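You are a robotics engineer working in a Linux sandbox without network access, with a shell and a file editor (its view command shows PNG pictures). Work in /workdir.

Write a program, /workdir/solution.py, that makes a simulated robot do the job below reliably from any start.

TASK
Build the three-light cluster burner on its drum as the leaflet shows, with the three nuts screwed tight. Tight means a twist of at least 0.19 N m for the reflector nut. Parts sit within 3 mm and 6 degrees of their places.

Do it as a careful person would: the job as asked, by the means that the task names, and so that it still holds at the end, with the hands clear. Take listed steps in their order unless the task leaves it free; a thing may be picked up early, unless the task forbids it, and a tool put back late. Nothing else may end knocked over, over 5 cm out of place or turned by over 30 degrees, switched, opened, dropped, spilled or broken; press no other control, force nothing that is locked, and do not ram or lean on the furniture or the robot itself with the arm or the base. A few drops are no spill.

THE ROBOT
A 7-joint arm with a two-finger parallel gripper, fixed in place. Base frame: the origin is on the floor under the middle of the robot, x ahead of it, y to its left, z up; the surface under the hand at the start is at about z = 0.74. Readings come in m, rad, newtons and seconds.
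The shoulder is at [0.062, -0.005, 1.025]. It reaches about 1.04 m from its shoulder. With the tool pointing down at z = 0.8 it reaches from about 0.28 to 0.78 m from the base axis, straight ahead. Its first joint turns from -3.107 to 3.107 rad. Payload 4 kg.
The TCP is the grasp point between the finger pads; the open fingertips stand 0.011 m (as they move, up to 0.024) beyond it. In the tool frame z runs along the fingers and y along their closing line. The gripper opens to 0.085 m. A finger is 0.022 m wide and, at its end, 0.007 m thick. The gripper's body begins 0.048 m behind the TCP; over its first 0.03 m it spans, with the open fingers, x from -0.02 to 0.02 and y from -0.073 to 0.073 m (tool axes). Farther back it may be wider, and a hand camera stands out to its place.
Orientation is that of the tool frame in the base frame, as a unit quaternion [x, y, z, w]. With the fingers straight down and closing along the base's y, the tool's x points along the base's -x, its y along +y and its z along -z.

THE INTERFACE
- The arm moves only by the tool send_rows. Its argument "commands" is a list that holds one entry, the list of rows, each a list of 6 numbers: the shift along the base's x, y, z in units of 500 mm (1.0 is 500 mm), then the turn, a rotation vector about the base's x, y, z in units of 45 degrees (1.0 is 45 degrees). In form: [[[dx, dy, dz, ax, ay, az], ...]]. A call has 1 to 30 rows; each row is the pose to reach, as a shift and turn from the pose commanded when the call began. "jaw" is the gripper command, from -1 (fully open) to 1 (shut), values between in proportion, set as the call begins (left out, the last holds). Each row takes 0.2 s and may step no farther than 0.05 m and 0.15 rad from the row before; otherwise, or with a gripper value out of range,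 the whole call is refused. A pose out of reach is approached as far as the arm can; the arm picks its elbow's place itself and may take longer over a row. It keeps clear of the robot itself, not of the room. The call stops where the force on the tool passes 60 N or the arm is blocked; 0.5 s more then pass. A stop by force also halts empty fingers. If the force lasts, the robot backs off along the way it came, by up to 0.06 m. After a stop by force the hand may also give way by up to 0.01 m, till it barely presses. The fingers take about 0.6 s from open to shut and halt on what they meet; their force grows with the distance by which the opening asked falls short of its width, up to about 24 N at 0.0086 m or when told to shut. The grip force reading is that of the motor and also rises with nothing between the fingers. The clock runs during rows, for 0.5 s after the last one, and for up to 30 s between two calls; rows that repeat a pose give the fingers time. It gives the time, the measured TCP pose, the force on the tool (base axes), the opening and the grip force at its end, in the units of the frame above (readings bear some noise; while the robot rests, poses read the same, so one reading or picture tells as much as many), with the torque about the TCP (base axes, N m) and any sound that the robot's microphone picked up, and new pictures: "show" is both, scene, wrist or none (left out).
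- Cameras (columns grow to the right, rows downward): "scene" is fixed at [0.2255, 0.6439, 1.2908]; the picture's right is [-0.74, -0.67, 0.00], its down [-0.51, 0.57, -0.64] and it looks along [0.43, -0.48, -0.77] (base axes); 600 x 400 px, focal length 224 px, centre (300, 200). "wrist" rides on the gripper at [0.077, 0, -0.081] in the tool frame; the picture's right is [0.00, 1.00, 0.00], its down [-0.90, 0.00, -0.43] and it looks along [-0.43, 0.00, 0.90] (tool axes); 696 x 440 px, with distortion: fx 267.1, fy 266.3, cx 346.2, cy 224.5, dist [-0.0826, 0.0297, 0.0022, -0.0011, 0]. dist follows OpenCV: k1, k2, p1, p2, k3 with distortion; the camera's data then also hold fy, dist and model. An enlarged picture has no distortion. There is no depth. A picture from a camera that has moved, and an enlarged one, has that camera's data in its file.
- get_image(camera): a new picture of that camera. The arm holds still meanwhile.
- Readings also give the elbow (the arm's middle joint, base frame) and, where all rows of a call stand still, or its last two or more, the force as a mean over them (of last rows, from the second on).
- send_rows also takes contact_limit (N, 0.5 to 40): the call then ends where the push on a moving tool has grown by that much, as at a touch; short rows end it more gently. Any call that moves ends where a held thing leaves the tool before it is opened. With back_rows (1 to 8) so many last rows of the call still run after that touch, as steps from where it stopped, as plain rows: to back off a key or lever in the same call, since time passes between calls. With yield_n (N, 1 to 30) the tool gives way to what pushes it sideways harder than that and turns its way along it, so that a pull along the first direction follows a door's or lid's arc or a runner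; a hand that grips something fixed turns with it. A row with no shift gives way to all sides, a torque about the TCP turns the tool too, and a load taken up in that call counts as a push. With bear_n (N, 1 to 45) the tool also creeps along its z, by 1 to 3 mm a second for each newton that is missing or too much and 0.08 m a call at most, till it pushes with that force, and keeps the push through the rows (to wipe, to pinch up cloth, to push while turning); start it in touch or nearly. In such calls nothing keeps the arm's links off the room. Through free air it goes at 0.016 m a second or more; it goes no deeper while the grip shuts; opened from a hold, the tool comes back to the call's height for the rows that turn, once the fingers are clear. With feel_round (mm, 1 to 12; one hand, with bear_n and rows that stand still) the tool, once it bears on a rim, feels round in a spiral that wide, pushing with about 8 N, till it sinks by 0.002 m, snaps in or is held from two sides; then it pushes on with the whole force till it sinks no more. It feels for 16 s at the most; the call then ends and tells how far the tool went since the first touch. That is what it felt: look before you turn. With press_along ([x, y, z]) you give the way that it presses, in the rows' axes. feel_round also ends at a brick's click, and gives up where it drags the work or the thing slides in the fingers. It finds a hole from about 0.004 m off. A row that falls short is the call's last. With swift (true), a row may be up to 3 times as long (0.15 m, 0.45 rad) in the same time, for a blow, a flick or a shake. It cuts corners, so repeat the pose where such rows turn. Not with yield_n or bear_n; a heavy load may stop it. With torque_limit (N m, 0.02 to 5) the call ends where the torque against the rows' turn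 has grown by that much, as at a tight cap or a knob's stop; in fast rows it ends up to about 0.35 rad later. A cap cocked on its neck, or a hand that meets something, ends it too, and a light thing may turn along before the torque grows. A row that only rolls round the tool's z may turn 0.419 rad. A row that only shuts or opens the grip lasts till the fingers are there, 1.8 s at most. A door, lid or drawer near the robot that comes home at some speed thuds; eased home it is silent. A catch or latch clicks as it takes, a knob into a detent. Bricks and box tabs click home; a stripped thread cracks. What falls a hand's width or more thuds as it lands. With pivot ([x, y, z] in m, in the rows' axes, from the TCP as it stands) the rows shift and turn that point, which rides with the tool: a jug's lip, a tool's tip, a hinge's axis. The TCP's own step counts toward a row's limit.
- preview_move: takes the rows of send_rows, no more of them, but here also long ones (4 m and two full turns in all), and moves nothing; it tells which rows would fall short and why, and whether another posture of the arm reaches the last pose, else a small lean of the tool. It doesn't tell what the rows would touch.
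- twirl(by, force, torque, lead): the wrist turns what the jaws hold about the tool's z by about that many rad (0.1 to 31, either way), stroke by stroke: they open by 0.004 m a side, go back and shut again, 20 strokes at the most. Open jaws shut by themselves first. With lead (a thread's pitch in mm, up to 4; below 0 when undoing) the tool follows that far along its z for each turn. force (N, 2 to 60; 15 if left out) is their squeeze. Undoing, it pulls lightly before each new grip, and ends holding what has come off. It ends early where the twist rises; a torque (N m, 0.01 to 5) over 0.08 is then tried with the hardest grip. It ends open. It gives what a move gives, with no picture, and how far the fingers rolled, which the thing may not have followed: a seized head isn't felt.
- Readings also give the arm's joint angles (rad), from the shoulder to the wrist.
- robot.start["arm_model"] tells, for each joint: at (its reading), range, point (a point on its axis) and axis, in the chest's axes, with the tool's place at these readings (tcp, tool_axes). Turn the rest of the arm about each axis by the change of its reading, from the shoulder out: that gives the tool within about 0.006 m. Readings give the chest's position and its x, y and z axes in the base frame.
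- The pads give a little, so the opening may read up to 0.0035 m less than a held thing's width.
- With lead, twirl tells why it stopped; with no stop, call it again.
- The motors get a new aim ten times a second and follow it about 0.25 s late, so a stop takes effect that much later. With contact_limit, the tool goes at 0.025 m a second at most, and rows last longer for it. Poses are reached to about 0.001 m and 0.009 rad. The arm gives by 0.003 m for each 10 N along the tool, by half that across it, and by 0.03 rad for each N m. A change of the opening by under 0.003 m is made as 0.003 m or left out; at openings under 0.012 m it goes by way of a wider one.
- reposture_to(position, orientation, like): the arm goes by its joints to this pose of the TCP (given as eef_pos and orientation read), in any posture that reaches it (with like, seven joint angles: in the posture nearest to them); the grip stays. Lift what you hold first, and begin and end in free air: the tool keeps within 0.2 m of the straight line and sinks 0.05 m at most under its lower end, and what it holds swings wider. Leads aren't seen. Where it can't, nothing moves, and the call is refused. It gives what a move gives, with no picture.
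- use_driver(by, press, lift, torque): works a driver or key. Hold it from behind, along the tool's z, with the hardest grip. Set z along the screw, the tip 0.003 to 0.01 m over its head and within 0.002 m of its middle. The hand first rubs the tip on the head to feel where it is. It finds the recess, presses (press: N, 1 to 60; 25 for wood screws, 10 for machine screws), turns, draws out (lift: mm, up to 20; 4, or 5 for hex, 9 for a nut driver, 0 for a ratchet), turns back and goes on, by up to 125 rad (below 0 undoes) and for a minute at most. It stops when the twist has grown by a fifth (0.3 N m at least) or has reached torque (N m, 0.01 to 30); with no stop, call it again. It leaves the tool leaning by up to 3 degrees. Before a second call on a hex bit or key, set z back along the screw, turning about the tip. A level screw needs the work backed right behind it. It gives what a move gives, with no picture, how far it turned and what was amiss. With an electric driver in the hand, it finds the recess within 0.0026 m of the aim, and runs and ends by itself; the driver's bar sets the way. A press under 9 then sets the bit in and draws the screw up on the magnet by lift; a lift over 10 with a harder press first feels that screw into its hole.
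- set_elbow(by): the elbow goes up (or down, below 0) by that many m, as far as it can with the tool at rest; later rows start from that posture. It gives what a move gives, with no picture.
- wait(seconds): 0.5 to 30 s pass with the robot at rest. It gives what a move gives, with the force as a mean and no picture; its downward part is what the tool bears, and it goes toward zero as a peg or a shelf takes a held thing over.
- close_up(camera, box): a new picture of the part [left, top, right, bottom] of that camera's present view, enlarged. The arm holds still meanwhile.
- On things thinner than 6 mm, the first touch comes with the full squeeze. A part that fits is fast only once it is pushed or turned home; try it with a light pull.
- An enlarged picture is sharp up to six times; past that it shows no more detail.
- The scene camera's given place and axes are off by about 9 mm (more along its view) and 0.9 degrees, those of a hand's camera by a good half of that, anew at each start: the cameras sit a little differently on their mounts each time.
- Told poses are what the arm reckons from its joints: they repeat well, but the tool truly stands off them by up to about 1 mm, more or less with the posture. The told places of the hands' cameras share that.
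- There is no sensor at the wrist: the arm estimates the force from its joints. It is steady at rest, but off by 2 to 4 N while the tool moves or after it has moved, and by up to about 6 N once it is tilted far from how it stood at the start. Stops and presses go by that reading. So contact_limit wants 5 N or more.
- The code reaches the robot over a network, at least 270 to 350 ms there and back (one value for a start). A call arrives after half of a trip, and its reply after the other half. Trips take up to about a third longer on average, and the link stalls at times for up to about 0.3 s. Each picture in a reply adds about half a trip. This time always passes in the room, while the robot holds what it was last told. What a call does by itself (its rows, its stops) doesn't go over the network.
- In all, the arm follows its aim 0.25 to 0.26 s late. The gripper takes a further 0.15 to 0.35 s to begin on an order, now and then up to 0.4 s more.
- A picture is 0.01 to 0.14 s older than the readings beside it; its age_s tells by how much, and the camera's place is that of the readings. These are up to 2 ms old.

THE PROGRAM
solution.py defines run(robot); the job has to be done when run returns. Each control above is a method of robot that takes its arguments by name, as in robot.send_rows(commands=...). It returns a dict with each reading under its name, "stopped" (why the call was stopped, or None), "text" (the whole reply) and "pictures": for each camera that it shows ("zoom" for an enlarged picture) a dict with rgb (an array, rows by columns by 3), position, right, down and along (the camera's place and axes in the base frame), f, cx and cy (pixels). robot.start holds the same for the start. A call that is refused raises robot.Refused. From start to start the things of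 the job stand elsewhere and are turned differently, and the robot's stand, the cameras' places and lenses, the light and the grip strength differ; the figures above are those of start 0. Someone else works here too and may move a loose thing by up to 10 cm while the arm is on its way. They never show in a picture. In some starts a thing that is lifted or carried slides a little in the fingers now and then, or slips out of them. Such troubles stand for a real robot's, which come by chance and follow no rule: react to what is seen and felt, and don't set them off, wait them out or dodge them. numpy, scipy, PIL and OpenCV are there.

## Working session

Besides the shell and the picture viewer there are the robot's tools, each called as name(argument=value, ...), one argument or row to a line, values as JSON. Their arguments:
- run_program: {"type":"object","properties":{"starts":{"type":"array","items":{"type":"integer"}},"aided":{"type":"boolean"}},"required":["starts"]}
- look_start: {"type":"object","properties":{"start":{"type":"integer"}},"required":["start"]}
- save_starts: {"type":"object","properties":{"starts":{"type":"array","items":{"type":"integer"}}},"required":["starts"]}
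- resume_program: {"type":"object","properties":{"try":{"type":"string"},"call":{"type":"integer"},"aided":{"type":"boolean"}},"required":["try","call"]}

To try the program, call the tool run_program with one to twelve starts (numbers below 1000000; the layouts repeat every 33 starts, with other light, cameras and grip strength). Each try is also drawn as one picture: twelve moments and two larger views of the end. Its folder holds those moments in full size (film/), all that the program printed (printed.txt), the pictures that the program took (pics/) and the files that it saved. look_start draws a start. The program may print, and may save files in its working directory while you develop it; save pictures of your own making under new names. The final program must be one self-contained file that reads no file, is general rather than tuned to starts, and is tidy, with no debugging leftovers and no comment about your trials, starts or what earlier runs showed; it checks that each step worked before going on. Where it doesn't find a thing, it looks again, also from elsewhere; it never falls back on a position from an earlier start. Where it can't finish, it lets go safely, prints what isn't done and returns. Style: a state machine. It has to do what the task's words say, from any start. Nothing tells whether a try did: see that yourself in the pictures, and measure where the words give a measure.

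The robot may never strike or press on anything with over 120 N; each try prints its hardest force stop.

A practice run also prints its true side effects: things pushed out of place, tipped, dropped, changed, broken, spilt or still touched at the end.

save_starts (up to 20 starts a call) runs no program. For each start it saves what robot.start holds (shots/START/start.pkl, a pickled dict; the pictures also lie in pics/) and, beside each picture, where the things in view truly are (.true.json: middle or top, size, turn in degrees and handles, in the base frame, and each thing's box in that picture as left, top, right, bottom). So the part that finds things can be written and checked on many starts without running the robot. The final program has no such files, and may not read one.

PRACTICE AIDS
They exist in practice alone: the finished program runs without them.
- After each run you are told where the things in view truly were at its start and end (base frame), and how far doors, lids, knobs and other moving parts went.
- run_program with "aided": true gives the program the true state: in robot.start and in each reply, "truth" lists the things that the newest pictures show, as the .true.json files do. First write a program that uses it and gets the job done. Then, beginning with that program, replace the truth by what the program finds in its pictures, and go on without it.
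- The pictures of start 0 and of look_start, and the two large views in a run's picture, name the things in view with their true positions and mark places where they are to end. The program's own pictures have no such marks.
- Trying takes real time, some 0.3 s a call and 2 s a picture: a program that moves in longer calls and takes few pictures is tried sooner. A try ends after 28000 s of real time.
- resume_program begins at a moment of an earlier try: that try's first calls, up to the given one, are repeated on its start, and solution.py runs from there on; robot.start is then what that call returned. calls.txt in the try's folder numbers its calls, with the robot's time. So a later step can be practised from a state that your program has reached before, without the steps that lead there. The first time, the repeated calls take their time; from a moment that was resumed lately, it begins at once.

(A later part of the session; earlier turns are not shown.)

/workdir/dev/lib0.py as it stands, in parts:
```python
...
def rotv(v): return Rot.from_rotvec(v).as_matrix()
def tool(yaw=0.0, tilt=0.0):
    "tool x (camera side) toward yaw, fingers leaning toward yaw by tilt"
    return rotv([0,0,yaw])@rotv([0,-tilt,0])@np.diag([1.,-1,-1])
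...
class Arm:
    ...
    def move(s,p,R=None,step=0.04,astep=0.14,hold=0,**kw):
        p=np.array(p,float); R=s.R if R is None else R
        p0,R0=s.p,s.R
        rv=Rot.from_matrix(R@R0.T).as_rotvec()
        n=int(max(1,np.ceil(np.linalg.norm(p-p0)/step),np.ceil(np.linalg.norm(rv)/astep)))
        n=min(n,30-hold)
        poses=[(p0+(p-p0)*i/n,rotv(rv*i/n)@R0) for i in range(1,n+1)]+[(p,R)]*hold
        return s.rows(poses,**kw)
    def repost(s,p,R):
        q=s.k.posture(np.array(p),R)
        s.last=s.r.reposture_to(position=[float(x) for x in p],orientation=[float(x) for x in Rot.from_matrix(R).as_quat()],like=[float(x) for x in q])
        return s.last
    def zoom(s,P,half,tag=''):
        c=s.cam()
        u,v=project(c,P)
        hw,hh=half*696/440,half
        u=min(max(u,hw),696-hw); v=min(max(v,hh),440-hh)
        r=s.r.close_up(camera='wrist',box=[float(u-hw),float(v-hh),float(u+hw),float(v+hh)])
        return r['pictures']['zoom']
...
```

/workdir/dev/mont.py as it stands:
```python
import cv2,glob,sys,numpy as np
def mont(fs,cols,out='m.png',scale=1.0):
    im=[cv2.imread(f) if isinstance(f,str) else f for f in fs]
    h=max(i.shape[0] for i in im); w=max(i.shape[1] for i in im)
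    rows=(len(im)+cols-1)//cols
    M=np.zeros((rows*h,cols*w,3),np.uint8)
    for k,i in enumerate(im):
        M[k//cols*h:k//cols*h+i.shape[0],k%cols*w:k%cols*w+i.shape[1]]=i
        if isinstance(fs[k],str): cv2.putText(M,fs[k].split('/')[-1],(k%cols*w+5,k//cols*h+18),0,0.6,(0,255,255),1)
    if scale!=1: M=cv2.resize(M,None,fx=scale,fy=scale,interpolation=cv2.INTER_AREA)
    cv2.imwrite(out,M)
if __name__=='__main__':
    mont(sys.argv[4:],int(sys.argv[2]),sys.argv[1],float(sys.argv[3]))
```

View /workdir/m.png

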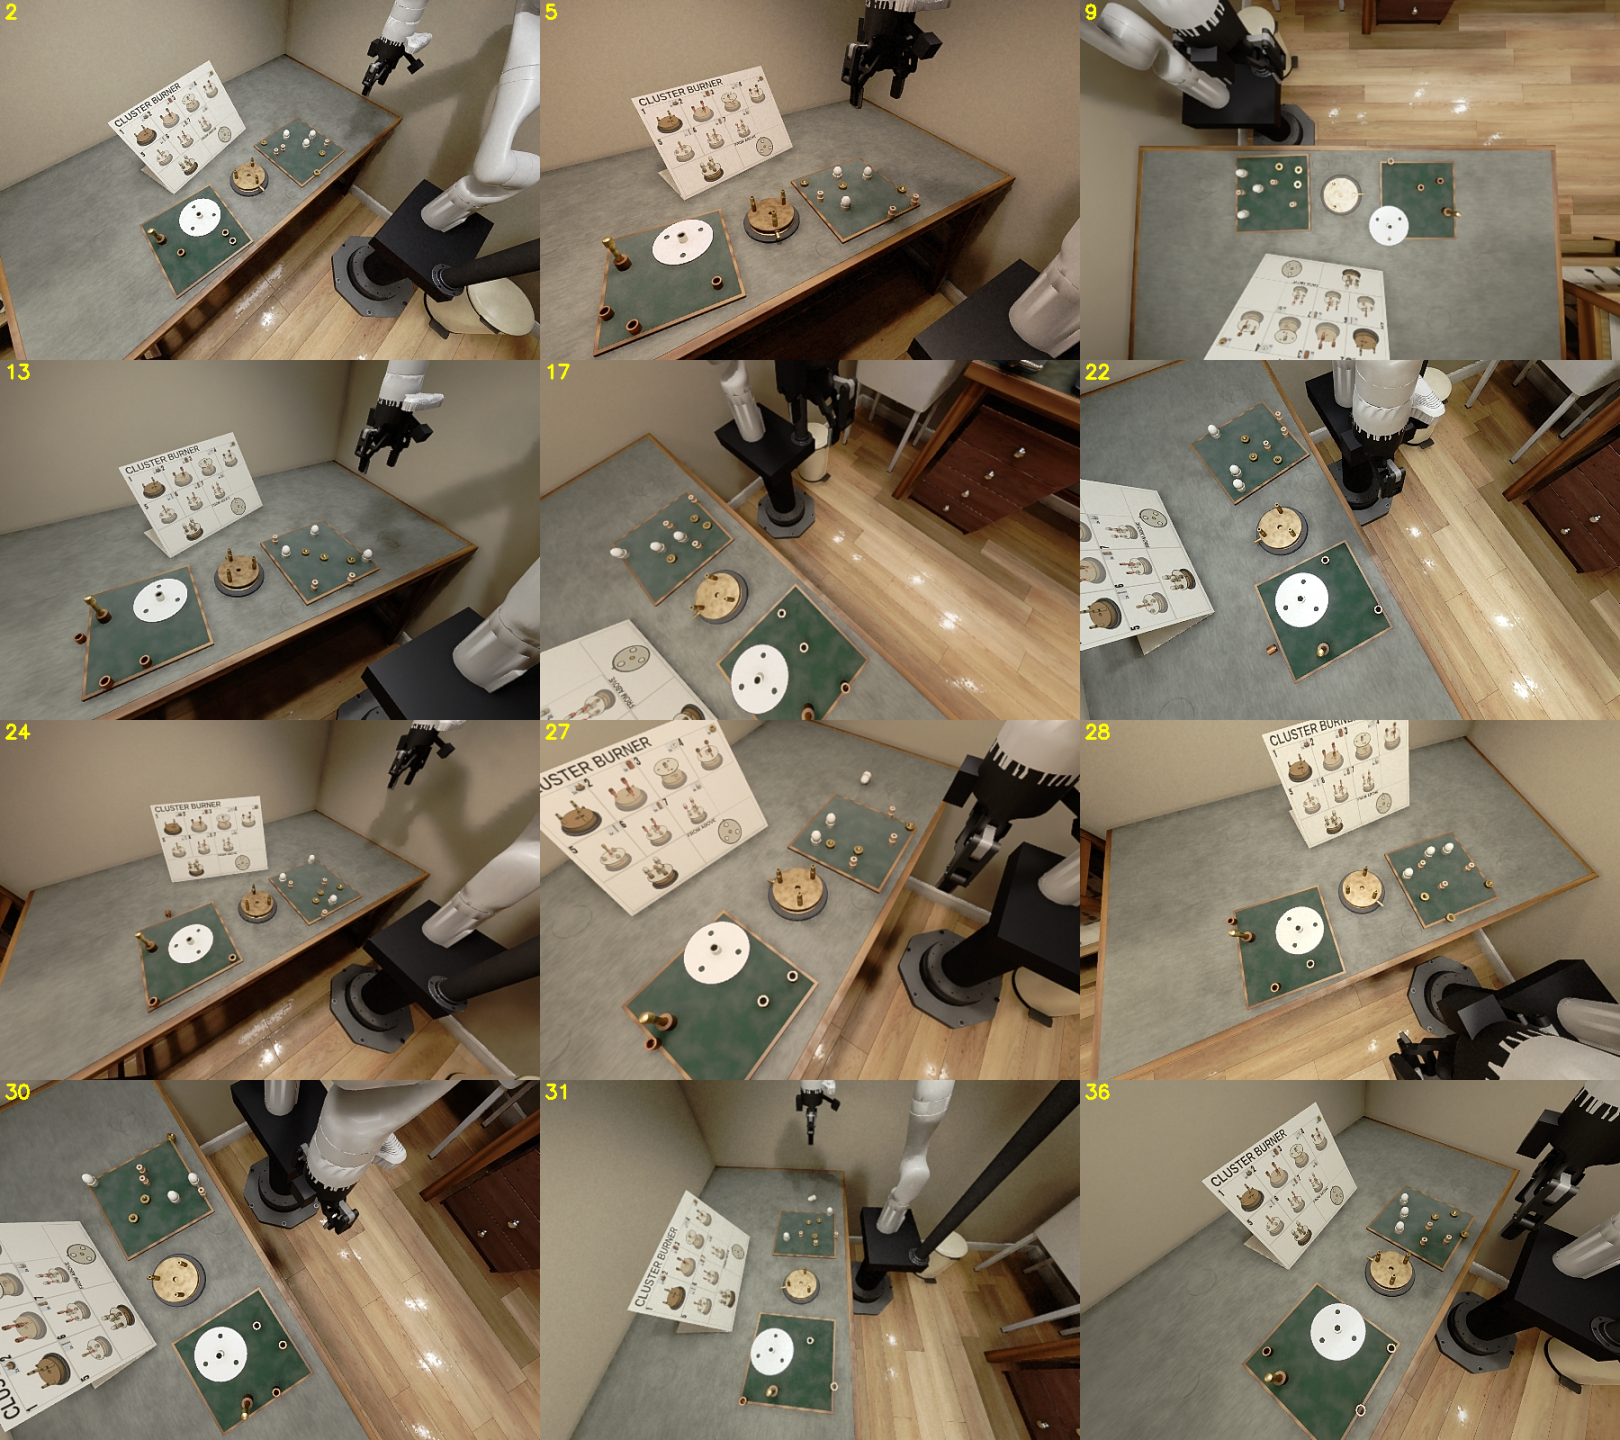

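```bash
cd /workdir; cat > dev/t1.py <<'E'
import sys; sys.path.insert(0,'dev')
from lib0 import *
import json
L=[];M=[]
for s in range(40):
    d=pickle.load(open(f'shots/{s}/start.pkl','rb')); c=d['pictures']['wrist']
    R=Rot.from_quat(d['orientation']).as_matrix()
    L.append(np.r_[R.T@(c['position']-d['eef_pos']),R.T@c['along'],R.T@c['right']])
print(np.mean(L,0).round(5),np.std(L,0).round(5))
rad={'cluster drum':.074,'spacer sleeve':.01,'clay nozzle':.009,'round mantle':.014,'enamel reflector':.07,'pilot tube':.013,'reflector nut':.013}
for s in range(33):
    th=[t for t in json.load(open(f'shots/{s}/pics/000_scene.true.json'))['things'] if t['name'] in rad]
    o=[]
    for i,a in enumerate(th):
        for b in th[:i]:
            g=np.hypot(*(np.array(a['centre'])-b['centre'])[:2])-rad[a['name']]-rad[b['name']]
            if g<0.022: o.append((a['name'].split()[1],b['name'].split()[1],round(g*1000)))
    P=np.array([t['centre'] for t in th])
    print(s,o,P.min(0)[:2],P.max(0)[:2], 'minr',np.hypot(P[:,0],P[:,1]).min().round(3))
E
python3 dev/t1.py
cat dev/lib0.py > solution.py; cat >> solution.py <<'E'
def run(robot):
    a=Arm(robot)
    T=robot.start['truth']
    def get(n): return [np.array(t['centre']) for t in T if t['name']==n]
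    r=a.repost([0.5,0.2,1.0],tool(0.4,0.0))
    def view(P,yaw,tilt,dist,half,name,roll=0):
        R=tool(yaw,tilt)@rotv([0,0,roll])
        along=R@np.array([-0.434,0,0.9009])
        c=P-along*dist
        p=c-R@np.array([0.077,0,-0.081])
        a.move([a.p[0],a.p[1],0.92])
        a.move([p[0],p[1],0.92],R)
        r=a.move(p,R,hold=2)
        z=a.zoom(P,half)
        D.append((name,P,z,{k:r[k] for k in('eef_pos','orientation','joint angles')}))
    D=[]
    d=get('cluster drum')[0]+[0,0,0.01]
    for yaw,tilt,dist,roll in [(0.7,0,0.22,0),(0.7,0,0.22,1.5),(0.7,0,0.22,2.7),(0.7,0,0.22,1.0),(0.7,0,0.22,-1.5),(0.7,0,0.22,-2.7),(0.7,0.45,0.25,-0.5),(0.7,0.9,0.23,0),(0.7,1.3,0.26,0),(1.3,1.3,0.26,0),(0.7,0,0.32,0),(0.7,-0.3,0.23,0)]:
        view(d,yaw,tilt,dist,85*0.22/dist,'drum',roll)
    for n,i,half,dist in [('enamel reflector',0,95,0.22),('pilot tube',0,65,0.24),('spacer sleeve',2,37,0.18),('clay nozzle',2,37,0.19),('round mantle',0,37,0.2),('reflector nut',2,37,0.18)]:
        P=get(n)[i]; y=np.arctan2(P[1],P[0]-0.06)
        for yaw,tilt in ([(y,0.45),(y,0.9),(y,1.25),(y+0.3,1.25)] if P[1]>0.4 else [(y,0.45),(y,0),(y,-0.5),(y+1.2,-0.6),(y-1.2,-0.6)]):
            view(P,yaw,tilt,dist+(0.07 if tilt>1 else 0),half,n)
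    pickle.dump(D,open('geo.pkl','wb'))
E
```

```text
[ 7.7600e-02  2.4000e-04 -8.1100e-02 -4.3036e-01  1.1000e-04  9.0264e-01
  4.0000e-05  1.0000e+00 -9.0000e-05] [0.00041 0.00012 0.00022 0.00071 0.00111 0.00034 0.00117 0.      0.00115]
0 [('sleeve', 'sleeve', 19), ('nut', 'nozzle', 16), ('nut', 'mantle', 21)] [ 0.309 -0.107] [0.569 0.737] minr 0.317
1 [('nut', 'nut', 20)] [0.307 0.061] [0.579 0.846] minr 0.326
2 [('nozzle', 'nozzle', 17), ('sleeve', 'sleeve', 17)] [0.458 0.03 ] [0.711 0.735] minr 0.488
3 [] [0.358 0.027] [0.601 0.735] minr 0.37
4 [] [0.46  0.014] [0.719 0.762] minr 0.491
5 [] [ 0.411 -0.058] [0.645 0.699] minr 0.413
6 [('sleeve', 'sleeve', 21)] [ 0.375 -0.006] [0.607 0.754] minr 0.375
7 [] [ 0.31  -0.004] [0.573 0.728] minr 0.335
8 [('nut', 'nozzle', 20), ('nut', 'nut', 21)] [ 0.363 -0.109] [0.617 0.747] minr 0.37
9 [] [0.309 0.113] [0.536 0.835] minr 0.368
10 [] [0.364 0.015] [0.554 0.747] minr 0.373
11 [('tube', 'sleeve', 16)] [ 0.359 -0.044] [0.665 0.748] minr 0.362
12 [('nut', 'nozzle', 21)] [0.407 0.004] [0.628 0.759] minr 0.434
13 [] [0.36  0.002] [0.603 0.788] minr 0.375
14 [] [ 0.373 -0.058] [0.565 0.674] minr 0.377
15 [] [0.373 0.038] [0.584 0.793] minr 0.4
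16 [] [ 0.469 -0.105] [0.717 0.635] minr 0.479
17 [] [0.412 0.106] [0.671 0.809] minr 0.427
18 [('nut', 'nut', 17)] [0.358 0.05 ] [0.541 0.811] minr 0.387
19 [('nut', 'nozzle', 21)] [ 0.358 -0.107] [0.621 0.689] minr 0.358
20 [('sleeve', 'sleeve', 21), ('tube', 'sleeve', 20), ('nut', 'mantle', 22)] [0.308 0.092] [0.504 0.837] minr 0.353
21 [] [0.324 0.047] [0.522 0.824] minr 0.336
22 [('mantle', 'mantle', 21)] [ 0.307 -0.05 ] [0.603 0.685] minr 0.307
23 [('nut', 'nozzle', 20)] [ 0.377 -0.04 ] [0.575 0.752] minr 0.382
24 [] [0.307 0.127] [0.609 0.851] minr 0.404
25 [('mantle', 'mantle', 18), ('nut', 'nozzle', 21)] [ 0.415 -0.006] [0.624 0.739] minr 0.457
26 [] [0.412 0.062] [0.64  0.786] minr 0.43
27 [('tube', 'sleeve', 14), ('nut', 'mantle', 14)] [ 0.457 -0.127] [0.672 0.774] minr 0.457
28 [] [ 0.406 -0.005] [0.628 0.772] minr 0.44
29 [] [ 0.463 -0.009] [0.728 0.726] minr 0.491
30 [('nozzle', 'nozzle', 17)] [ 0.403 -0.061] [0.664 0.708] minr 0.408
31 [] [ 0.308 -0.161] [0.584 0.713] minr 0.321
32 [('reflector', 'sleeve', 20)] [0.306 0.046] [0.588 0.819] minr 0.342
```

run_program(
  starts=[0],
  aided=true,
)

```text
start 0: the program ran to its end; ended at 239 s after 157 calls; force stops 0; side effects: none; picture: runs/007_start0/film.png
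truly, at the start (base frame, m): cluster drum middle [0.461, 0.368, 0.78], turned -86.0 degrees; spacer sleeve middle [0.341, 0.652, 0.76], turned -16.0 degrees; clay nozzle middle [0.371, 0.165, 0.766], turned -2.0 degrees; round mantle middle [0.456, 0.18, 0.77], turned 107.0 degrees; spacer sleeve middle [0.381, 0.612, 0.76], turned -151.0 degrees; clay nozzle middle [0.317, -0.005, 0.766], turned -147.0 degrees; round mantle middle [0.309, 0.213, 0.77], turned 124.0 degrees; spacer sleeve middle [0.379, 0.573, 0.76], turned -175.0 degrees; clay nozzle middle [0.404, 0.019, 0.766], turned 126.0 degrees; round mantle middle [0.569, -0.107, 0.753], turned -108.0 degrees; enamel reflector middle [0.512, 0.579, 0.762], turned 5.0 degrees; pilot tube middle [0.483, 0.737, 0.797], turned -86.0 degrees; reflector nut middle [0.355, 0.2, 0.756], turned -90.0 degrees; reflector nut middle [0.328, 0.137, 0.756], turned 102.0 degrees; reflector nut middle [0.539, 0.225, 0.756], turned 112.0 degrees; cluster burner parts board middle [0.445, 0.12, 0.745], turned -90.0 degrees
truly, at the end (base frame, m): cluster drum middle [0.461, 0.368, 0.78], turned -86.0 degrees; spacer sleeve middle [0.341, 0.652, 0.76], turned -16.0 degrees; clay nozzle middle [0.371, 0.165, 0.766], turned -2.0 degrees; round mantle middle [0.456, 0.18, 0.77], turned 107.0 degrees; spacer sleeve middle [0.381, 0.612, 0.76], turned -151.0 degrees; clay nozzle middle [0.317, -0.005, 0.766], turned -147.0 degrees; round mantle middle [0.309, 0.213, 0.77], turned 124.0 degrees; spacer sleeve middle [0.379, 0.573, 0.76], turned -175.0 degrees; clay nozzle middle [0.404, 0.019, 0.766], turned 126.0 degrees; round mantle middle [0.569, -0.107, 0.753], turned -108.0 degrees; enamel reflector middle [0.512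, 0.579, 0.762], turned 5.0 degrees; pilot tube middle [0.483, 0.737, 0.797], turned -86.0 degrees; reflector nut middle [0.355, 0.2, 0.756], turned -90.0 degrees; reflector nut middle [0.328, 0.137, 0.756], turned 102.0 degrees; reflector nut middle [0.539, 0.225, 0.756], turned 112.0 degrees; cluster burner parts board middle [0.445, 0.12, 0.745], turned -90.0 degrees
['out of reach, approached as far as the arm can: row 1 (row 1: joint 4 at its end (1 is at the shoulder); short by 0.029 m and 0.0 rad)']
['out of reach, approached as far as the arm can: row 1 (row 1: joint 4 at its end (1 is at the shoulder); short by 0.018 m and 0.122 rad)']
['out of reach, approached as far as the arm can: row 1 (row 1: joint 4 at its end (1 is at the shoulder); short by 0.026 m and 0.14 rad)']
['out of reach, approached as far as the arm can: row 1 (row 1: joint 4 at its end (1 is at the shoulder); short by 0.013 m and 0.122 rad)']
['out of reach, approached as far as the arm can: row 1 (row 1: joint 4 at its end (1 is at the shoulder); short by 0.016 m and 0.105 rad)']
['out of reach, approached as far as the arm can: row 2 (row 2: joint 4, 5 at its end (1 is at the shoulder); short by 0.013 m and 0.0 rad)']
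['out of reach, approached as far as the arm can: row 2 (row 2: joint 4 at its end (1 is at the shoulder); short by 0.017 m and 0.052 rad)']
['out of reach, approached as far as the arm can: row 1 (row 1: joint 4 at its end (1 is at the shoulder); short by 0.036 m and 0.122 rad)']
['out of reach, approached as far as the arm can: row 1 (row 1: joint 4 at its end (1 is at the shoulder); short by 0.023 m and 0.087 rad)']
['out of reach, approached as far as the arm can: row 1 (row 1: joint 4 at its end (1 is at the shoulder); short by 0.023 m and 0.087 rad)']
['out of reach, approached as far as the arm can: row 4 (row 4: joint 6 at its end (1 is at the shoulder); short by 0.004 m and 0.052 rad)']
['out of reach, approached as far as the arm can: row 2 (row 2: joint 6 at its end (1 is at the shoulder); short by 0.011 m and 0.0 rad)']
['out of reach, approached as far as the arm can: row 6 (row 6: joint 6 at its end (1 is at the shoulder); short by 0.005 m and 0.157 rad)']
['out of reach, approached as far as the arm can: row 1 (row 1: joint 6 at its end (1 is at the shoulder); short by 0.006 m and 0.087 rad)']
```

```bash
cd /workdir; fs=(runs/007_start0/pics/*zoom.png); python3 dev/mont.py m.png 4 0.55 ${fs[@]:0:24}
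```

```text
(no output)
```

View /workdir/m.png

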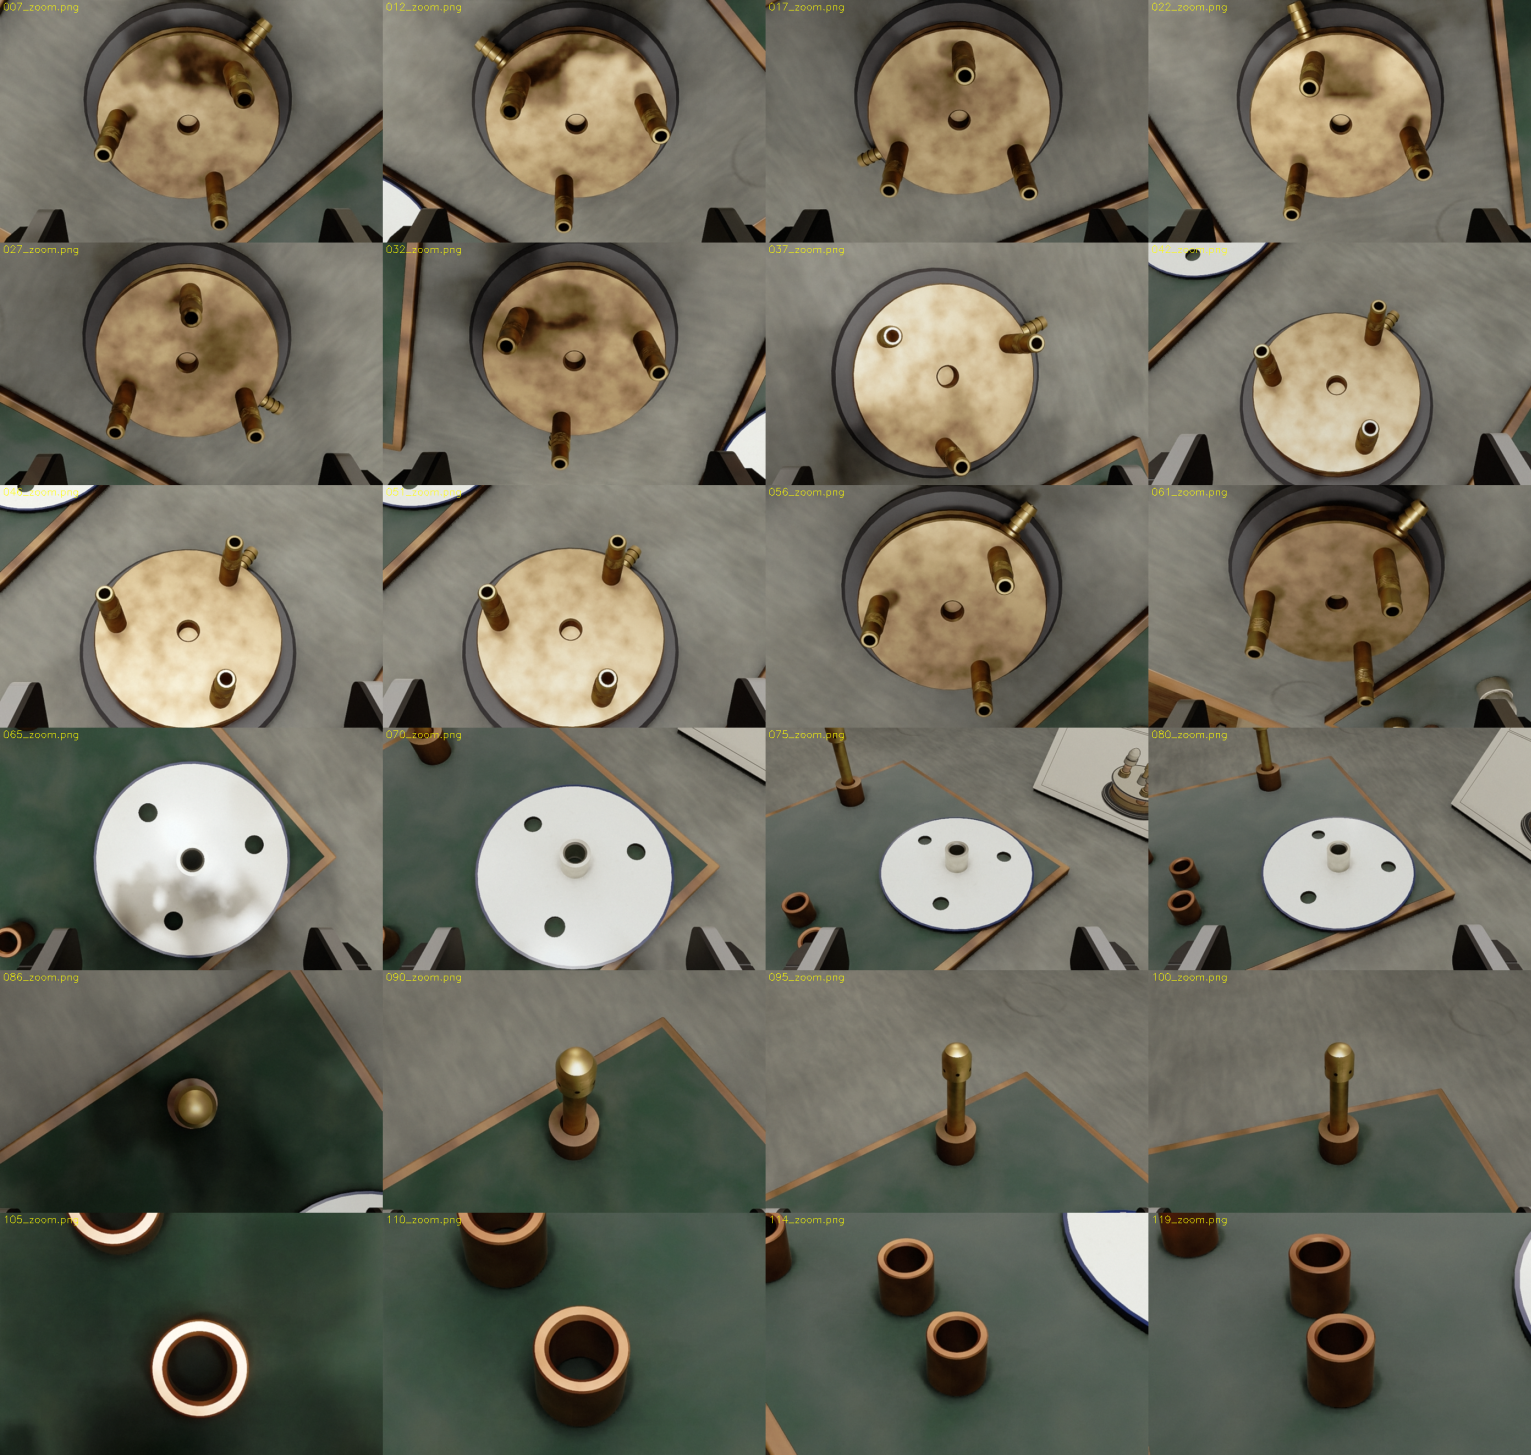

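```bash
cd /workdir; cat > dev/geo.py <<'E'
import sys; sys.path.insert(0,'dev')
from lib0 import *
from mont import mont
from scipy.optimize import least_squares
D=pickle.load(open('runs/007_start0/geo.pkl','rb'))
def camR(c,cal):
    R=np.array([c['right'],c['down'],c['along']]).T
    R=Rot.from_matrix(R).as_matrix()
    return c['position']+R@cal[:3], R@rotv(cal[3:6])
def proj(c,cal,P):
    p,R=camR(c,cal); d=(P-p)@R
    f=c['f']*(1+(cal[6] if len(cal)>6 else 0))
    return np.stack([c['cx']+f*d[...,0]/d[...,2],c['cy']+f*d[...,1]/d[...,2]],-1)
def tips(im):
    g=cv2.GaussianBlur(im.max(2).astype(np.float32),(0,0),1)
    out=[]
    for th in (50,70,90):
        n,l,st,ce=cv2.connectedComponentsWithStats((g<th).astype(np.uint8))
        for i in range(1,n):
            x,y,w,h,a=st[i]
            if 60<a<500 and a>0.68*w*h and 0.5<w/h<2 and not any(np.hypot(*(ce[i]-o))<5 for o in out): out.append(ce[i])
    return out
if __name__=='__main__':
    obs=[]
    C=np.array([0.4575,0.368,0.821])
    for n,P,c,r in D[:12]:
        t=tips(c['rgb'])
        for k in range(3):
            a=np.radians(4+120*k); X=C+0.045*np.array([np.cos(a),np.sin(a),0])
            u=proj(c,np.zeros(6),X)
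            b=min(t,key=lambda q:np.hypot(*(q-u)))
            if np.hypot(*(b-u))<35: obs.append((c,k,b))
    print(len(obs))
    def res(x):
        X=x[7:].reshape(3,3)
        return np.concatenate([proj(c,x[:7],X[k])-b for c,k,b in obs]+[[x[6]*1e4]])
    x0=np.r_[np.zeros(7),np.concatenate([C+0.045*np.array([np.cos(np.radians(4+120*k)),np.sin(np.radians(4+120*k)),0]) for k in range(3)])]
    s=least_squares(res,x0,x_scale=1e-3,loss='soft_l1')
    print(s.x[:7].round(5)); X=s.x[7:].reshape(3,3); print(X.round(5),X.mean(0),[np.linalg.norm(X[i]-X[i-1]).round(5)/3**.5 for i in range(3)])
    print(s.fun[:-1].reshape(-1,2).round(1).T)
    np.save('dev/cal0.npy',s.x)
E
python3 dev/geo.py
```

```text
35
[-0.00373 -0.0064  -0.00297 -0.00281  0.01515 -0.00913  0.     ]
[[0.50397 0.37108 0.81992]
 [0.43309 0.40514 0.82015]
 [0.43912 0.3268  0.82011]] [0.45872646 0.36767393 0.82005933] [np.float64(0.04533354313676942), np.float64(0.045402825169072174), np.float64(0.0453624106502289)]
[[-0.3 -0.5 -0.2  0.  -0.   0.1 -5.6  0.8  0.7 -0.4 -0.2 -0.3 -1.3 -0.8
   4.   0.4 -0.  -1.4 -0.9 -0.6 -0.1 -0.1  0.1  0.6  1.   1.2  0.3  0.3
   0.9 -0.2  0.3 -0.3  0.3  0.   0.4]
 [ 0.6  0.3  0.1 -0.1 -0.1  0.5 23.9 -0.8 -0.8 -0.2  0.   0.3 -0.4  0.
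  25.1  0.8 -0.1  1.3  1.6  0.2  0.8  0.2 -0.1 -0.  -0.9 -1.3  0.2 -0.5
  -0.8  0.3  0.1 -0.5 -1.2 -1.1 -0.8]]
```

```bash
cd /workdir; cat > dev/geo2.py <<'E'
import sys; sys.path.insert(0,'dev')
from geo import *
obs=[]
x=np.load('dev/cal0.npy'); X=x[7:].reshape(3,3)
def ell(c,u):
    # dark hole edge -> ellipse
    g=cv2.GaussianBlur(c['rgb'].astype(np.float32).sum(2),(0,0),0.7)
    an=np.linspace(0,2*np.pi,48,endpoint=False); rr=np.arange(2,18,0.1)
    mx=(u[0]+np.cos(an)[:,None]*rr).astype(np.float32); my=(u[1]+np.sin(an)[:,None]*rr).astype(np.float32)
    p=cv2.remap(g,mx,my,cv2.INTER_CUBIC); d=np.gradient(cv2.GaussianBlur(p,(9,1),0),axis=1); r=rr[d.argmax(1)]
    pts=np.c_[u[0]+np.cos(an)*r,u[1]+np.sin(an)*r]
    e=cv2.fitEllipse(pts.astype(np.float32)); return np.array(e[0]),e[1]
for i,(n,P,c,r) in enumerate(D[:12]):
    for k in range(3):
        u=proj(c,x[:7],X[k]); b,ax=ell(c,u); obs.append((c,k,b,i))
        print(i,k,(b-u).round(1),np.round(np.array(ax)/c['f']*np.linalg.norm(X[k]-camR(c,x)[0])*1000,2),end=' | ')
    print(np.round(c['f'],1),np.round(r['joint angles'],1))
for w in (1e4,1):
    def res(x):
        X=x[7:].reshape(3,3)
        return np.concatenate([proj(c,x[:7],X[k])-b for c,k,b,i in obs]+[[x[6]*w]])
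    s=least_squares(res,x,x_scale=1e-3,loss='soft_l1')
    print(s.x[:7].round(5),s.cost); X=s.x[7:].reshape(3,3); print(X.mean(0),[float(np.linalg.norm(X[i]-X[i-1]).round(5)/3**.5) for i in range(3)])
    print(s.fun[:-1].reshape(-1,3,2).mean(1).round(1).T)
E
python3 dev/geo2.py
```

```text
0 0 [1.1 1. ] [7.98 8.75] | 0 1 [ 0.5 -0.4] [5.51 6.67] | 0 2 [ 0.2 -0.2] [5.06 6.69] | 670.7 [ 0.7  0.7 -0.1  1.3  0.1  1.2 -0.1]
1 0 [0.2 3. ] [7.06 8.68] | 1 1 [-0. -0.] [5.07 6.52] | 1 2 [-0.1 -0.5] [5.59 6.59] | 670.7 [ 0.9  0.7  0.3  1.4 -0.2  1.1 -1.4]
2 0 [-0.4  1.8] [5.32 6.67] | 2 1 [-0.9  0.7] [5.19 6.65] | 2 2 [-0.5  0.8] [6.08 6.46] | 670.7 [ 1.1  0.7  0.6  1.4 -0.4  1.1 -2.4]
3 0 [0.2 0.3] [6.   6.37] | 3 1 [ 0.3 -0. ] [5.19 6.61] | 3 2 [ 0.3 -0.3] [5.36 6.72] | 670.7 [ 0.8  0.7  0.1  1.3 -0.1  1.1 -0.9]
4 0 [1.2 0.5] [5.33 6.56] | 4 1 [-1.9  1. ] [6.43 8.69] | 4 2 [ 0.7 -0. ] [5.32 6.66] | 670.7 [ 0.5  0.7 -0.5  1.3  0.3  1.2  1.2]
5 0 [-0.   0.7] [5.11 6.55] | 5 1 [-0.5 -0.6] [5.72 6.52] | 5 2 [-0.5  1.6] [6.54 7.6 ] | 671.0 [ 0.3  0.8 -0.8  1.4  0.5  1.2  2.2]
6 0 [ 1.4 -1.2] [5.97 6.42] | 6 1 [ 0.7 -1.6] [6.46 6.62] | 6 2 [ 0.7 -0.1] [6.15 6.67] | 766.6 [ 0.8  0.3 -0.1  2.   0.2  0.4  0.2]
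7 0 [ 0.1 -0.9] [5.32 6.4 ] | 7 1 [ 0.1 -0.3] [5.71 6.5 ] | 7 2 [-0.2  0. ] [6.32 6.56] | 702.9 [-0.1  1.  -1.5  2.5  2.2  1.4 -2. ]
8 0 [-0.6  0. ] [5.43 6.37] | 8 1 [-1.1  0.9] [5.68 6.57] | 8 2 [-1.3  1.3] [6.47 6.66] | 798.4 [-0.1  1.  -1.5  2.5  2.2  1.4 -2. ]
9 0 [-0.3 -0.1] [5.43 6.39] | 9 1 [-0.2  0.5] [5.75 6.49] | 9 2 [-0.8  0.8] [6.47 6.64] | 798.9 [-0.1  1.  -1.5  2.5  2.2  1.3 -2. ]
10 0 [ 0.2 -0.4] [5.81 6.45] | 10 1 [-0.2 -0.1] [5.53 6.47] | 10 2 [0.2 0.4] [5.28 6.48] | 989.8 [ 0.4  1.1 -1.4  0.8  1.1  1.8 -0.5]
11 0 [-0.3  1.1] [4.58 6.5 ] | 11 1 [0.1 1.1] [4.08 6.66] | 11 2 [-0.4  0.5] [3.68 6.52] | 702.5 [ 0.6  1.3 -1.3  0.4  1.1  2.  -0.3]
[-0.00369 -0.00674 -0.0027  -0.0039   0.01556 -0.00328  0.     ] 13.039108810982151
[0.45879172 0.3677007  0.82010635] [0.04531622262869373, 0.04532776963407752, 0.04531622262869373]
[[-0.5 -0.3  0.3 -0.5  0.2  0.3 -0.9 -0.1  0.9  0.4 -0.   0.4]
 [ 0.2 -0.4 -0.4  0.3  0.2  0.3  1.   0.4 -0.7 -0.3  0.  -0.5]]
[-0.00356 -0.00658 -0.00459 -0.00528  0.01492 -0.00249  0.04462] 10.315131561657182
[0.45886485 0.36769437 0.81951123] [0.04389016746379536, 0.04387284695571966, 0.04390171446917914]
[[-0.5 -0.3  0.3 -0.3  0.2  0.2 -0.5 -0.2  0.9  0.3 -0.2  0.4]
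 [ 0.3 -0.4 -0.5  0.3  0.1  0.2  0.2  0.3 -0.5  0.  -0.1 -0.2]]
```

```bash
cd /workdir; cat > dev/geo3.py <<'E'
import sys; sys.path.insert(0,'dev')
from geo import *
from scipy.optimize import minimize
from scipy.ndimage import maximum_filter
x=np.load('dev/cal0.npy')
obs=[]
import io,contextlib
with contextlib.redirect_stdout(io.StringIO()):
    import geo2
obs=geo2.obs
def posts(x): 
    a=x[9]+np.arange(3)*2*np.pi/3
    return x[6:9]+0.045*np.c_[np.cos(a),np.sin(a),0*a]
def res(x):
    X=posts(x); return np.concatenate([proj(c,x[:6],X[k])-b for c,k,b,i in obs])
s=least_squares(res,np.r_[x[:6],0.4587,0.3677,0.82,0.07],x_scale=1e-3,loss='soft_l1'); print(s.x.round(5),s.cost)
cal=s.x[:6]; X=posts(s.x); np.save('dev/cal1.npy',s.x)
def grads(c,sg=0.8):
    im=cv2.GaussianBlur(c['rgb'].astype(np.float32),(0,0),sg)
    return cv2.Sobel(im,-1,1,0)/8,cv2.Sobel(im,-1,0,1)/8
def ringscore(c,G,ctr,r,h,n=72):
    a=np.linspace(0,2*np.pi,n,endpoint=False); e=np.c_[np.cos(a),np.sin(a),0*a]; t=np.c_[-np.sin(a),np.cos(a),0*a]
    P=ctr+r[:,None,None]*e+h[:,None,None]*np.array([0,0,1.])
    u=proj(c,cal,P); d=proj(c,cal,P+1e-4*t)-u; d/=np.linalg.norm(d,axis=-1,keepdims=True)
    u=u.astype(np.float32)
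    gx=cv2.remap(G[0],u[...,0],u[...,1],cv2.INTER_LINEAR); gy=cv2.remap(G[1],u[...,0],u[...,1],cv2.INTER_LINEAR)
    gn=np.linalg.norm(-gx*d[...,1:2]+gy*d[...,0:1],axis=-1); gt=np.linalg.norm(gx*d[...,0:1]+gy*d[...,1:2],axis=-1)
    q=np.maximum(0,gn-2*gt); return (q/(q+15)).mean(1)
def acc(name,ctr,rmax,hmax,step,ring,h0=-0.003):
    V=[(c,grads(c)) for n,P,c,r in D if n==name]
    maps=[]
    rr,hh=np.meshgrid(np.arange(0.001,rmax,step),np.arange(h0,hmax,step))
    tot=0
    for c,G in V:
        # per-view centring on a known ring
        if ring:
            best=None; c0=np.array(ctr,float)
            for span,st in ((0.002,0.0002),(0.0003,0.00005)):
                g=np.arange(-span,span+1e-9,st)
                sc=[(sum(ringscore(c,G,c0+[dx,dy,0],np.array([q[0] for q in ring]),np.array([q[1] for q in ring]))),dx,dy) for dx in g for dy in g]
                b=max(sc); c0=c0+[b[1],b[2],0]
            print(name,((c0-ctr)*1000).round(2),round(b[0],2))
        else: c0=np.array(ctr)
        m=np.concatenate([ringscore(c,G,c0,a,b) for a,b in zip(np.array_split(rr.ravel(),8),np.array_split(hh.ravel(),8))]).reshape(rr.shape); tot=tot+m/len(V)
    pk=(tot==maximum_filter(tot,5))&(tot>0.1)
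    L=sorted(zip(tot[pk],rr[pk]*1000,hh[pk]*1000),reverse=True)[:14]
    print(name,[(round(float(r),2),round(float(h),2),round(float(t),2)) for t,r,h in L])
    return tot
if __name__=='__main__':
    C=np.r_[s.x[6:8],0.74]
    acc('drum',C,0.078,0.036,0.0002,None)
    for k in range(3): acc('drum',np.r_[X[k,:2],0.74],0.008,0.085,0.0001,None,0.025)
    g=lambda n:[np.r_[P[:2],0.75] for m,P,c,r in D if m==n][0]
    acc('enamel reflector',g('enamel reflector'),0.073,0.027,0.0002,[(0.07,0.003),(0.011,0.024)])
    acc('spacer sleeve',g('spacer sleeve'),0.012,0.023,0.0001,[(0.0095,0.02),(0.0075,0.02)])
    acc('reflector nut',g('reflector nut'),0.015,0.015,0.0001,[(0.012,0.012),(0.013,0.011),(0.007,0.012)])
    acc('clay nozzle',g('clay nozzle'),0.011,0.035,0.0001,[(0.007,0.032),(0.008,0.031),(0.004,0.032)])
    acc('round mantle',g('round mantle'),0.016,0.043,0.0001,[(0.014,0.012),(0.014,0.0)])
    acc('pilot tube',g('pilot tube'),0.016,0.098,0.0002,None)
E
python3 dev/geo3.py; fs=(runs/007_start0/pics/*zoom.png); python3 dev/mont.py m.png 5 0.45 ${fs[@]:24:15}
```

```text
[-0.00363 -0.00668 -0.00112 -0.00413  0.01545 -0.0026   0.45882  0.3677
  0.82     0.07047] 13.530842671205638
drum [(7.4, 33.8, 0.71), (57.8, 34.0, 0.59), (4.6, 26.8, 0.4), (5.4, 25.0, 0.39), (72.4, 10.4, 0.39), (69.4, 13.4, 0.37), (69.4, 15.6, 0.35), (60.4, 28.4, 0.26), (59.8, 24.2, 0.2), (58.8, 17.2, 0.19), (57.4, 20.6, 0.18), (58.2, 13.4, 0.16), (63.6, 26.0, 0.16), (64.0, 25.4, 0.16)]
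drum [(3.1, 80.0, 0.78), (4.3, 80.0, 0.56), (3.8, 81.0, 0.53), (5.2, 79.0, 0.42), (6.2, 34.4, 0.4), (6.0, 65.7, 0.2), (5.5, 68.3, 0.18), (5.3, 67.9, 0.18), (5.9, 57.0, 0.18), (6.3, 54.7, 0.16), (6.3, 54.1, 0.16), (6.3, 53.5, 0.15), (6.3, 53.1, 0.15), (6.2, 51.5, 0.15)]
drum [(3.1, 79.9, 0.8), (4.3, 79.9, 0.62), (5.1, 78.8, 0.43), (6.2, 34.3, 0.4), (6.1, 57.8, 0.23), (5.3, 68.0, 0.23), (6.0, 65.6, 0.23), (6.2, 55.0, 0.21), (6.3, 54.0, 0.21), (6.3, 53.0, 0.21), (6.3, 51.5, 0.2), (6.3, 50.8, 0.2), (6.2, 50.0, 0.2), (6.2, 49.5, 0.2)]
drum [(3.1, 80.0, 0.79), (4.3, 79.7, 0.62), (6.2, 34.4, 0.39), (6.0, 65.8, 0.23), (5.7, 68.5, 0.22), (6.2, 58.3, 0.18), (6.2, 51.7, 0.17), (6.3, 52.1, 0.17), (6.3, 53.6, 0.17), (6.2, 54.3, 0.17), (6.4, 45.4, 0.17), (6.3, 55.3, 0.17), (6.3, 50.2, 0.17), (6.4, 46.2, 0.17)]
enamel reflector [ 2.1 -0.2  0. ] 0.5
enamel reflector [-1.2   2.05  0.  ] 0.49
enamel reflector [-0.35 -1.4   0.  ] 0.77
enamel reflector [ 0.3 -1.8  0. ] 0.69
enamel reflector [(67.0, 5.4, 0.59), (7.0, 23.4, 0.57), (8.0, 2.2, 0.29), (10.4, 24.6, 0.27), (7.8, 6.0, 0.24), (7.8, 9.0, 0.23), (63.0, 20.2, 0.21), (7.6, 13.4, 0.19), (11.0, 19.4, 0.17), (65.0, 18.2, 0.15), (1.0, 17.4, 0.12), (16.6, 13.0, 0.11), (15.4, 14.6, 0.1), (48.6, 20.4, 0.1)]
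spacer sleeve [1.2 0.1 0. ] 1.6
spacer sleeve [ 1.05 -0.55  0.  ] 1.41
spacer sleeve [ 1.6 -0.3  0. ] 1.48
spacer sleeve [ 0.6 -0.8  0. ] 1.31
spacer sleeve [(7.4, 20.0, 0.78), (9.4, 20.0, 0.76), (6.5, 19.0, 0.65), (7.5, 17.6, 0.44), (9.2, 22.1, 0.36), (9.6, 15.7, 0.32), (6.5, 21.4, 0.28), (8.5, 21.4, 0.27), (8.2, 17.4, 0.27), (6.7, 16.4, 0.25), (9.9, 12.5, 0.23), (6.4, 22.9, 0.23), (9.4, -0.7, 0.2), (11.0, 1.5, 0.19)]
reflector nut [1.2  0.25 0.  ] 1.78
reflector nut [1.3  0.05 0.  ] 1.29
reflector nut [1.9  0.45 0.  ] 0.95
reflector nut [0.75 1.   0.  ] 0.99
reflector nut [-0.9 -2.   0. ] 1.72
reflector nut [(7.0, 11.9, 0.62), (11.9, 11.9, 0.58), (12.7, 11.1, 0.51), (6.4, 11.3, 0.48), (7.1, 9.3, 0.35), (6.2, 10.2, 0.32), (12.1, 10.7, 0.32), (7.1, 8.1, 0.32), (7.1, 8.7, 0.31), (7.1, 7.5, 0.3), (12.1, 9.7, 0.3), (7.1, 7.0, 0.29), (6.3, 8.9, 0.29), (6.4, 7.6, 0.27)]
clay nozzle [2.3 2.3 0. ] 0.0
clay nozzle [2.3 2.3 0. ] 0.0
clay nozzle [1.8  0.25 0.  ] 1.24
clay nozzle [0.65 2.25 0.  ] 1.07
clay nozzle [ 1.65 -2.3   0.  ] 1.06
clay nozzle [(4.3, 31.9, 0.3), (8.0, 31.1, 0.27), (6.9, 31.9, 0.24), (2.0, 30.7, 0.24), (7.4, 30.7, 0.22), (5.6, 32.5, 0.21), (8.4, 14.4, 0.19), (3.0, 30.1, 0.17), (4.6, 29.2, 0.16), (3.1, 31.2, 0.16), (5.7, 31.2, 0.13), (3.1, 32.6, 0.12), (3.2, 28.6, 0.11), (9.0, 1.8, 0.11)]
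round mantle [0.65 0.15 0.  ] 1.11
round mantle [ 0.2 -0.3  0. ] 0.66
round mantle [-0.6  -0.65  0.  ] 0.57
round mantle [ 0.8  -1.85  0.  ] 0.54
round mantle [-0.85  1.25  0.  ] 0.5
round mantle [(13.8, 11.9, 0.53), (5.4, 37.1, 0.34), (13.7, 13.0, 0.3), (13.7, 13.8, 0.3), (13.9, -0.5, 0.29), (12.9, 11.2, 0.25), (14.0, -1.1, 0.23), (12.3, 26.5, 0.23), (12.4, 26.2, 0.23), (9.4, 33.2, 0.23), (11.9, 12.6, 0.22), (13.6, 15.3, 0.22), (13.5, -1.7, 0.22), (13.5, 16.3, 0.21)]
pilot tube [(4.2, 88.4, 0.29), (14.6, 25.4, 0.26), (12.4, 23.2, 0.26), (6.2, 91.2, 0.25), (6.6, 23.8, 0.24), (7.0, 91.2, 0.24), (8.6, 25.6, 0.2), (13.4, 0.8, 0.19), (7.8, 78.8, 0.17), (1.2, 93.6, 0.16), (11.8, 29.4, 0.15), (8.2, 87.0, 0.15), (11.8, -1.4, 0.15), (2.2, 83.8, 0.14)]
```

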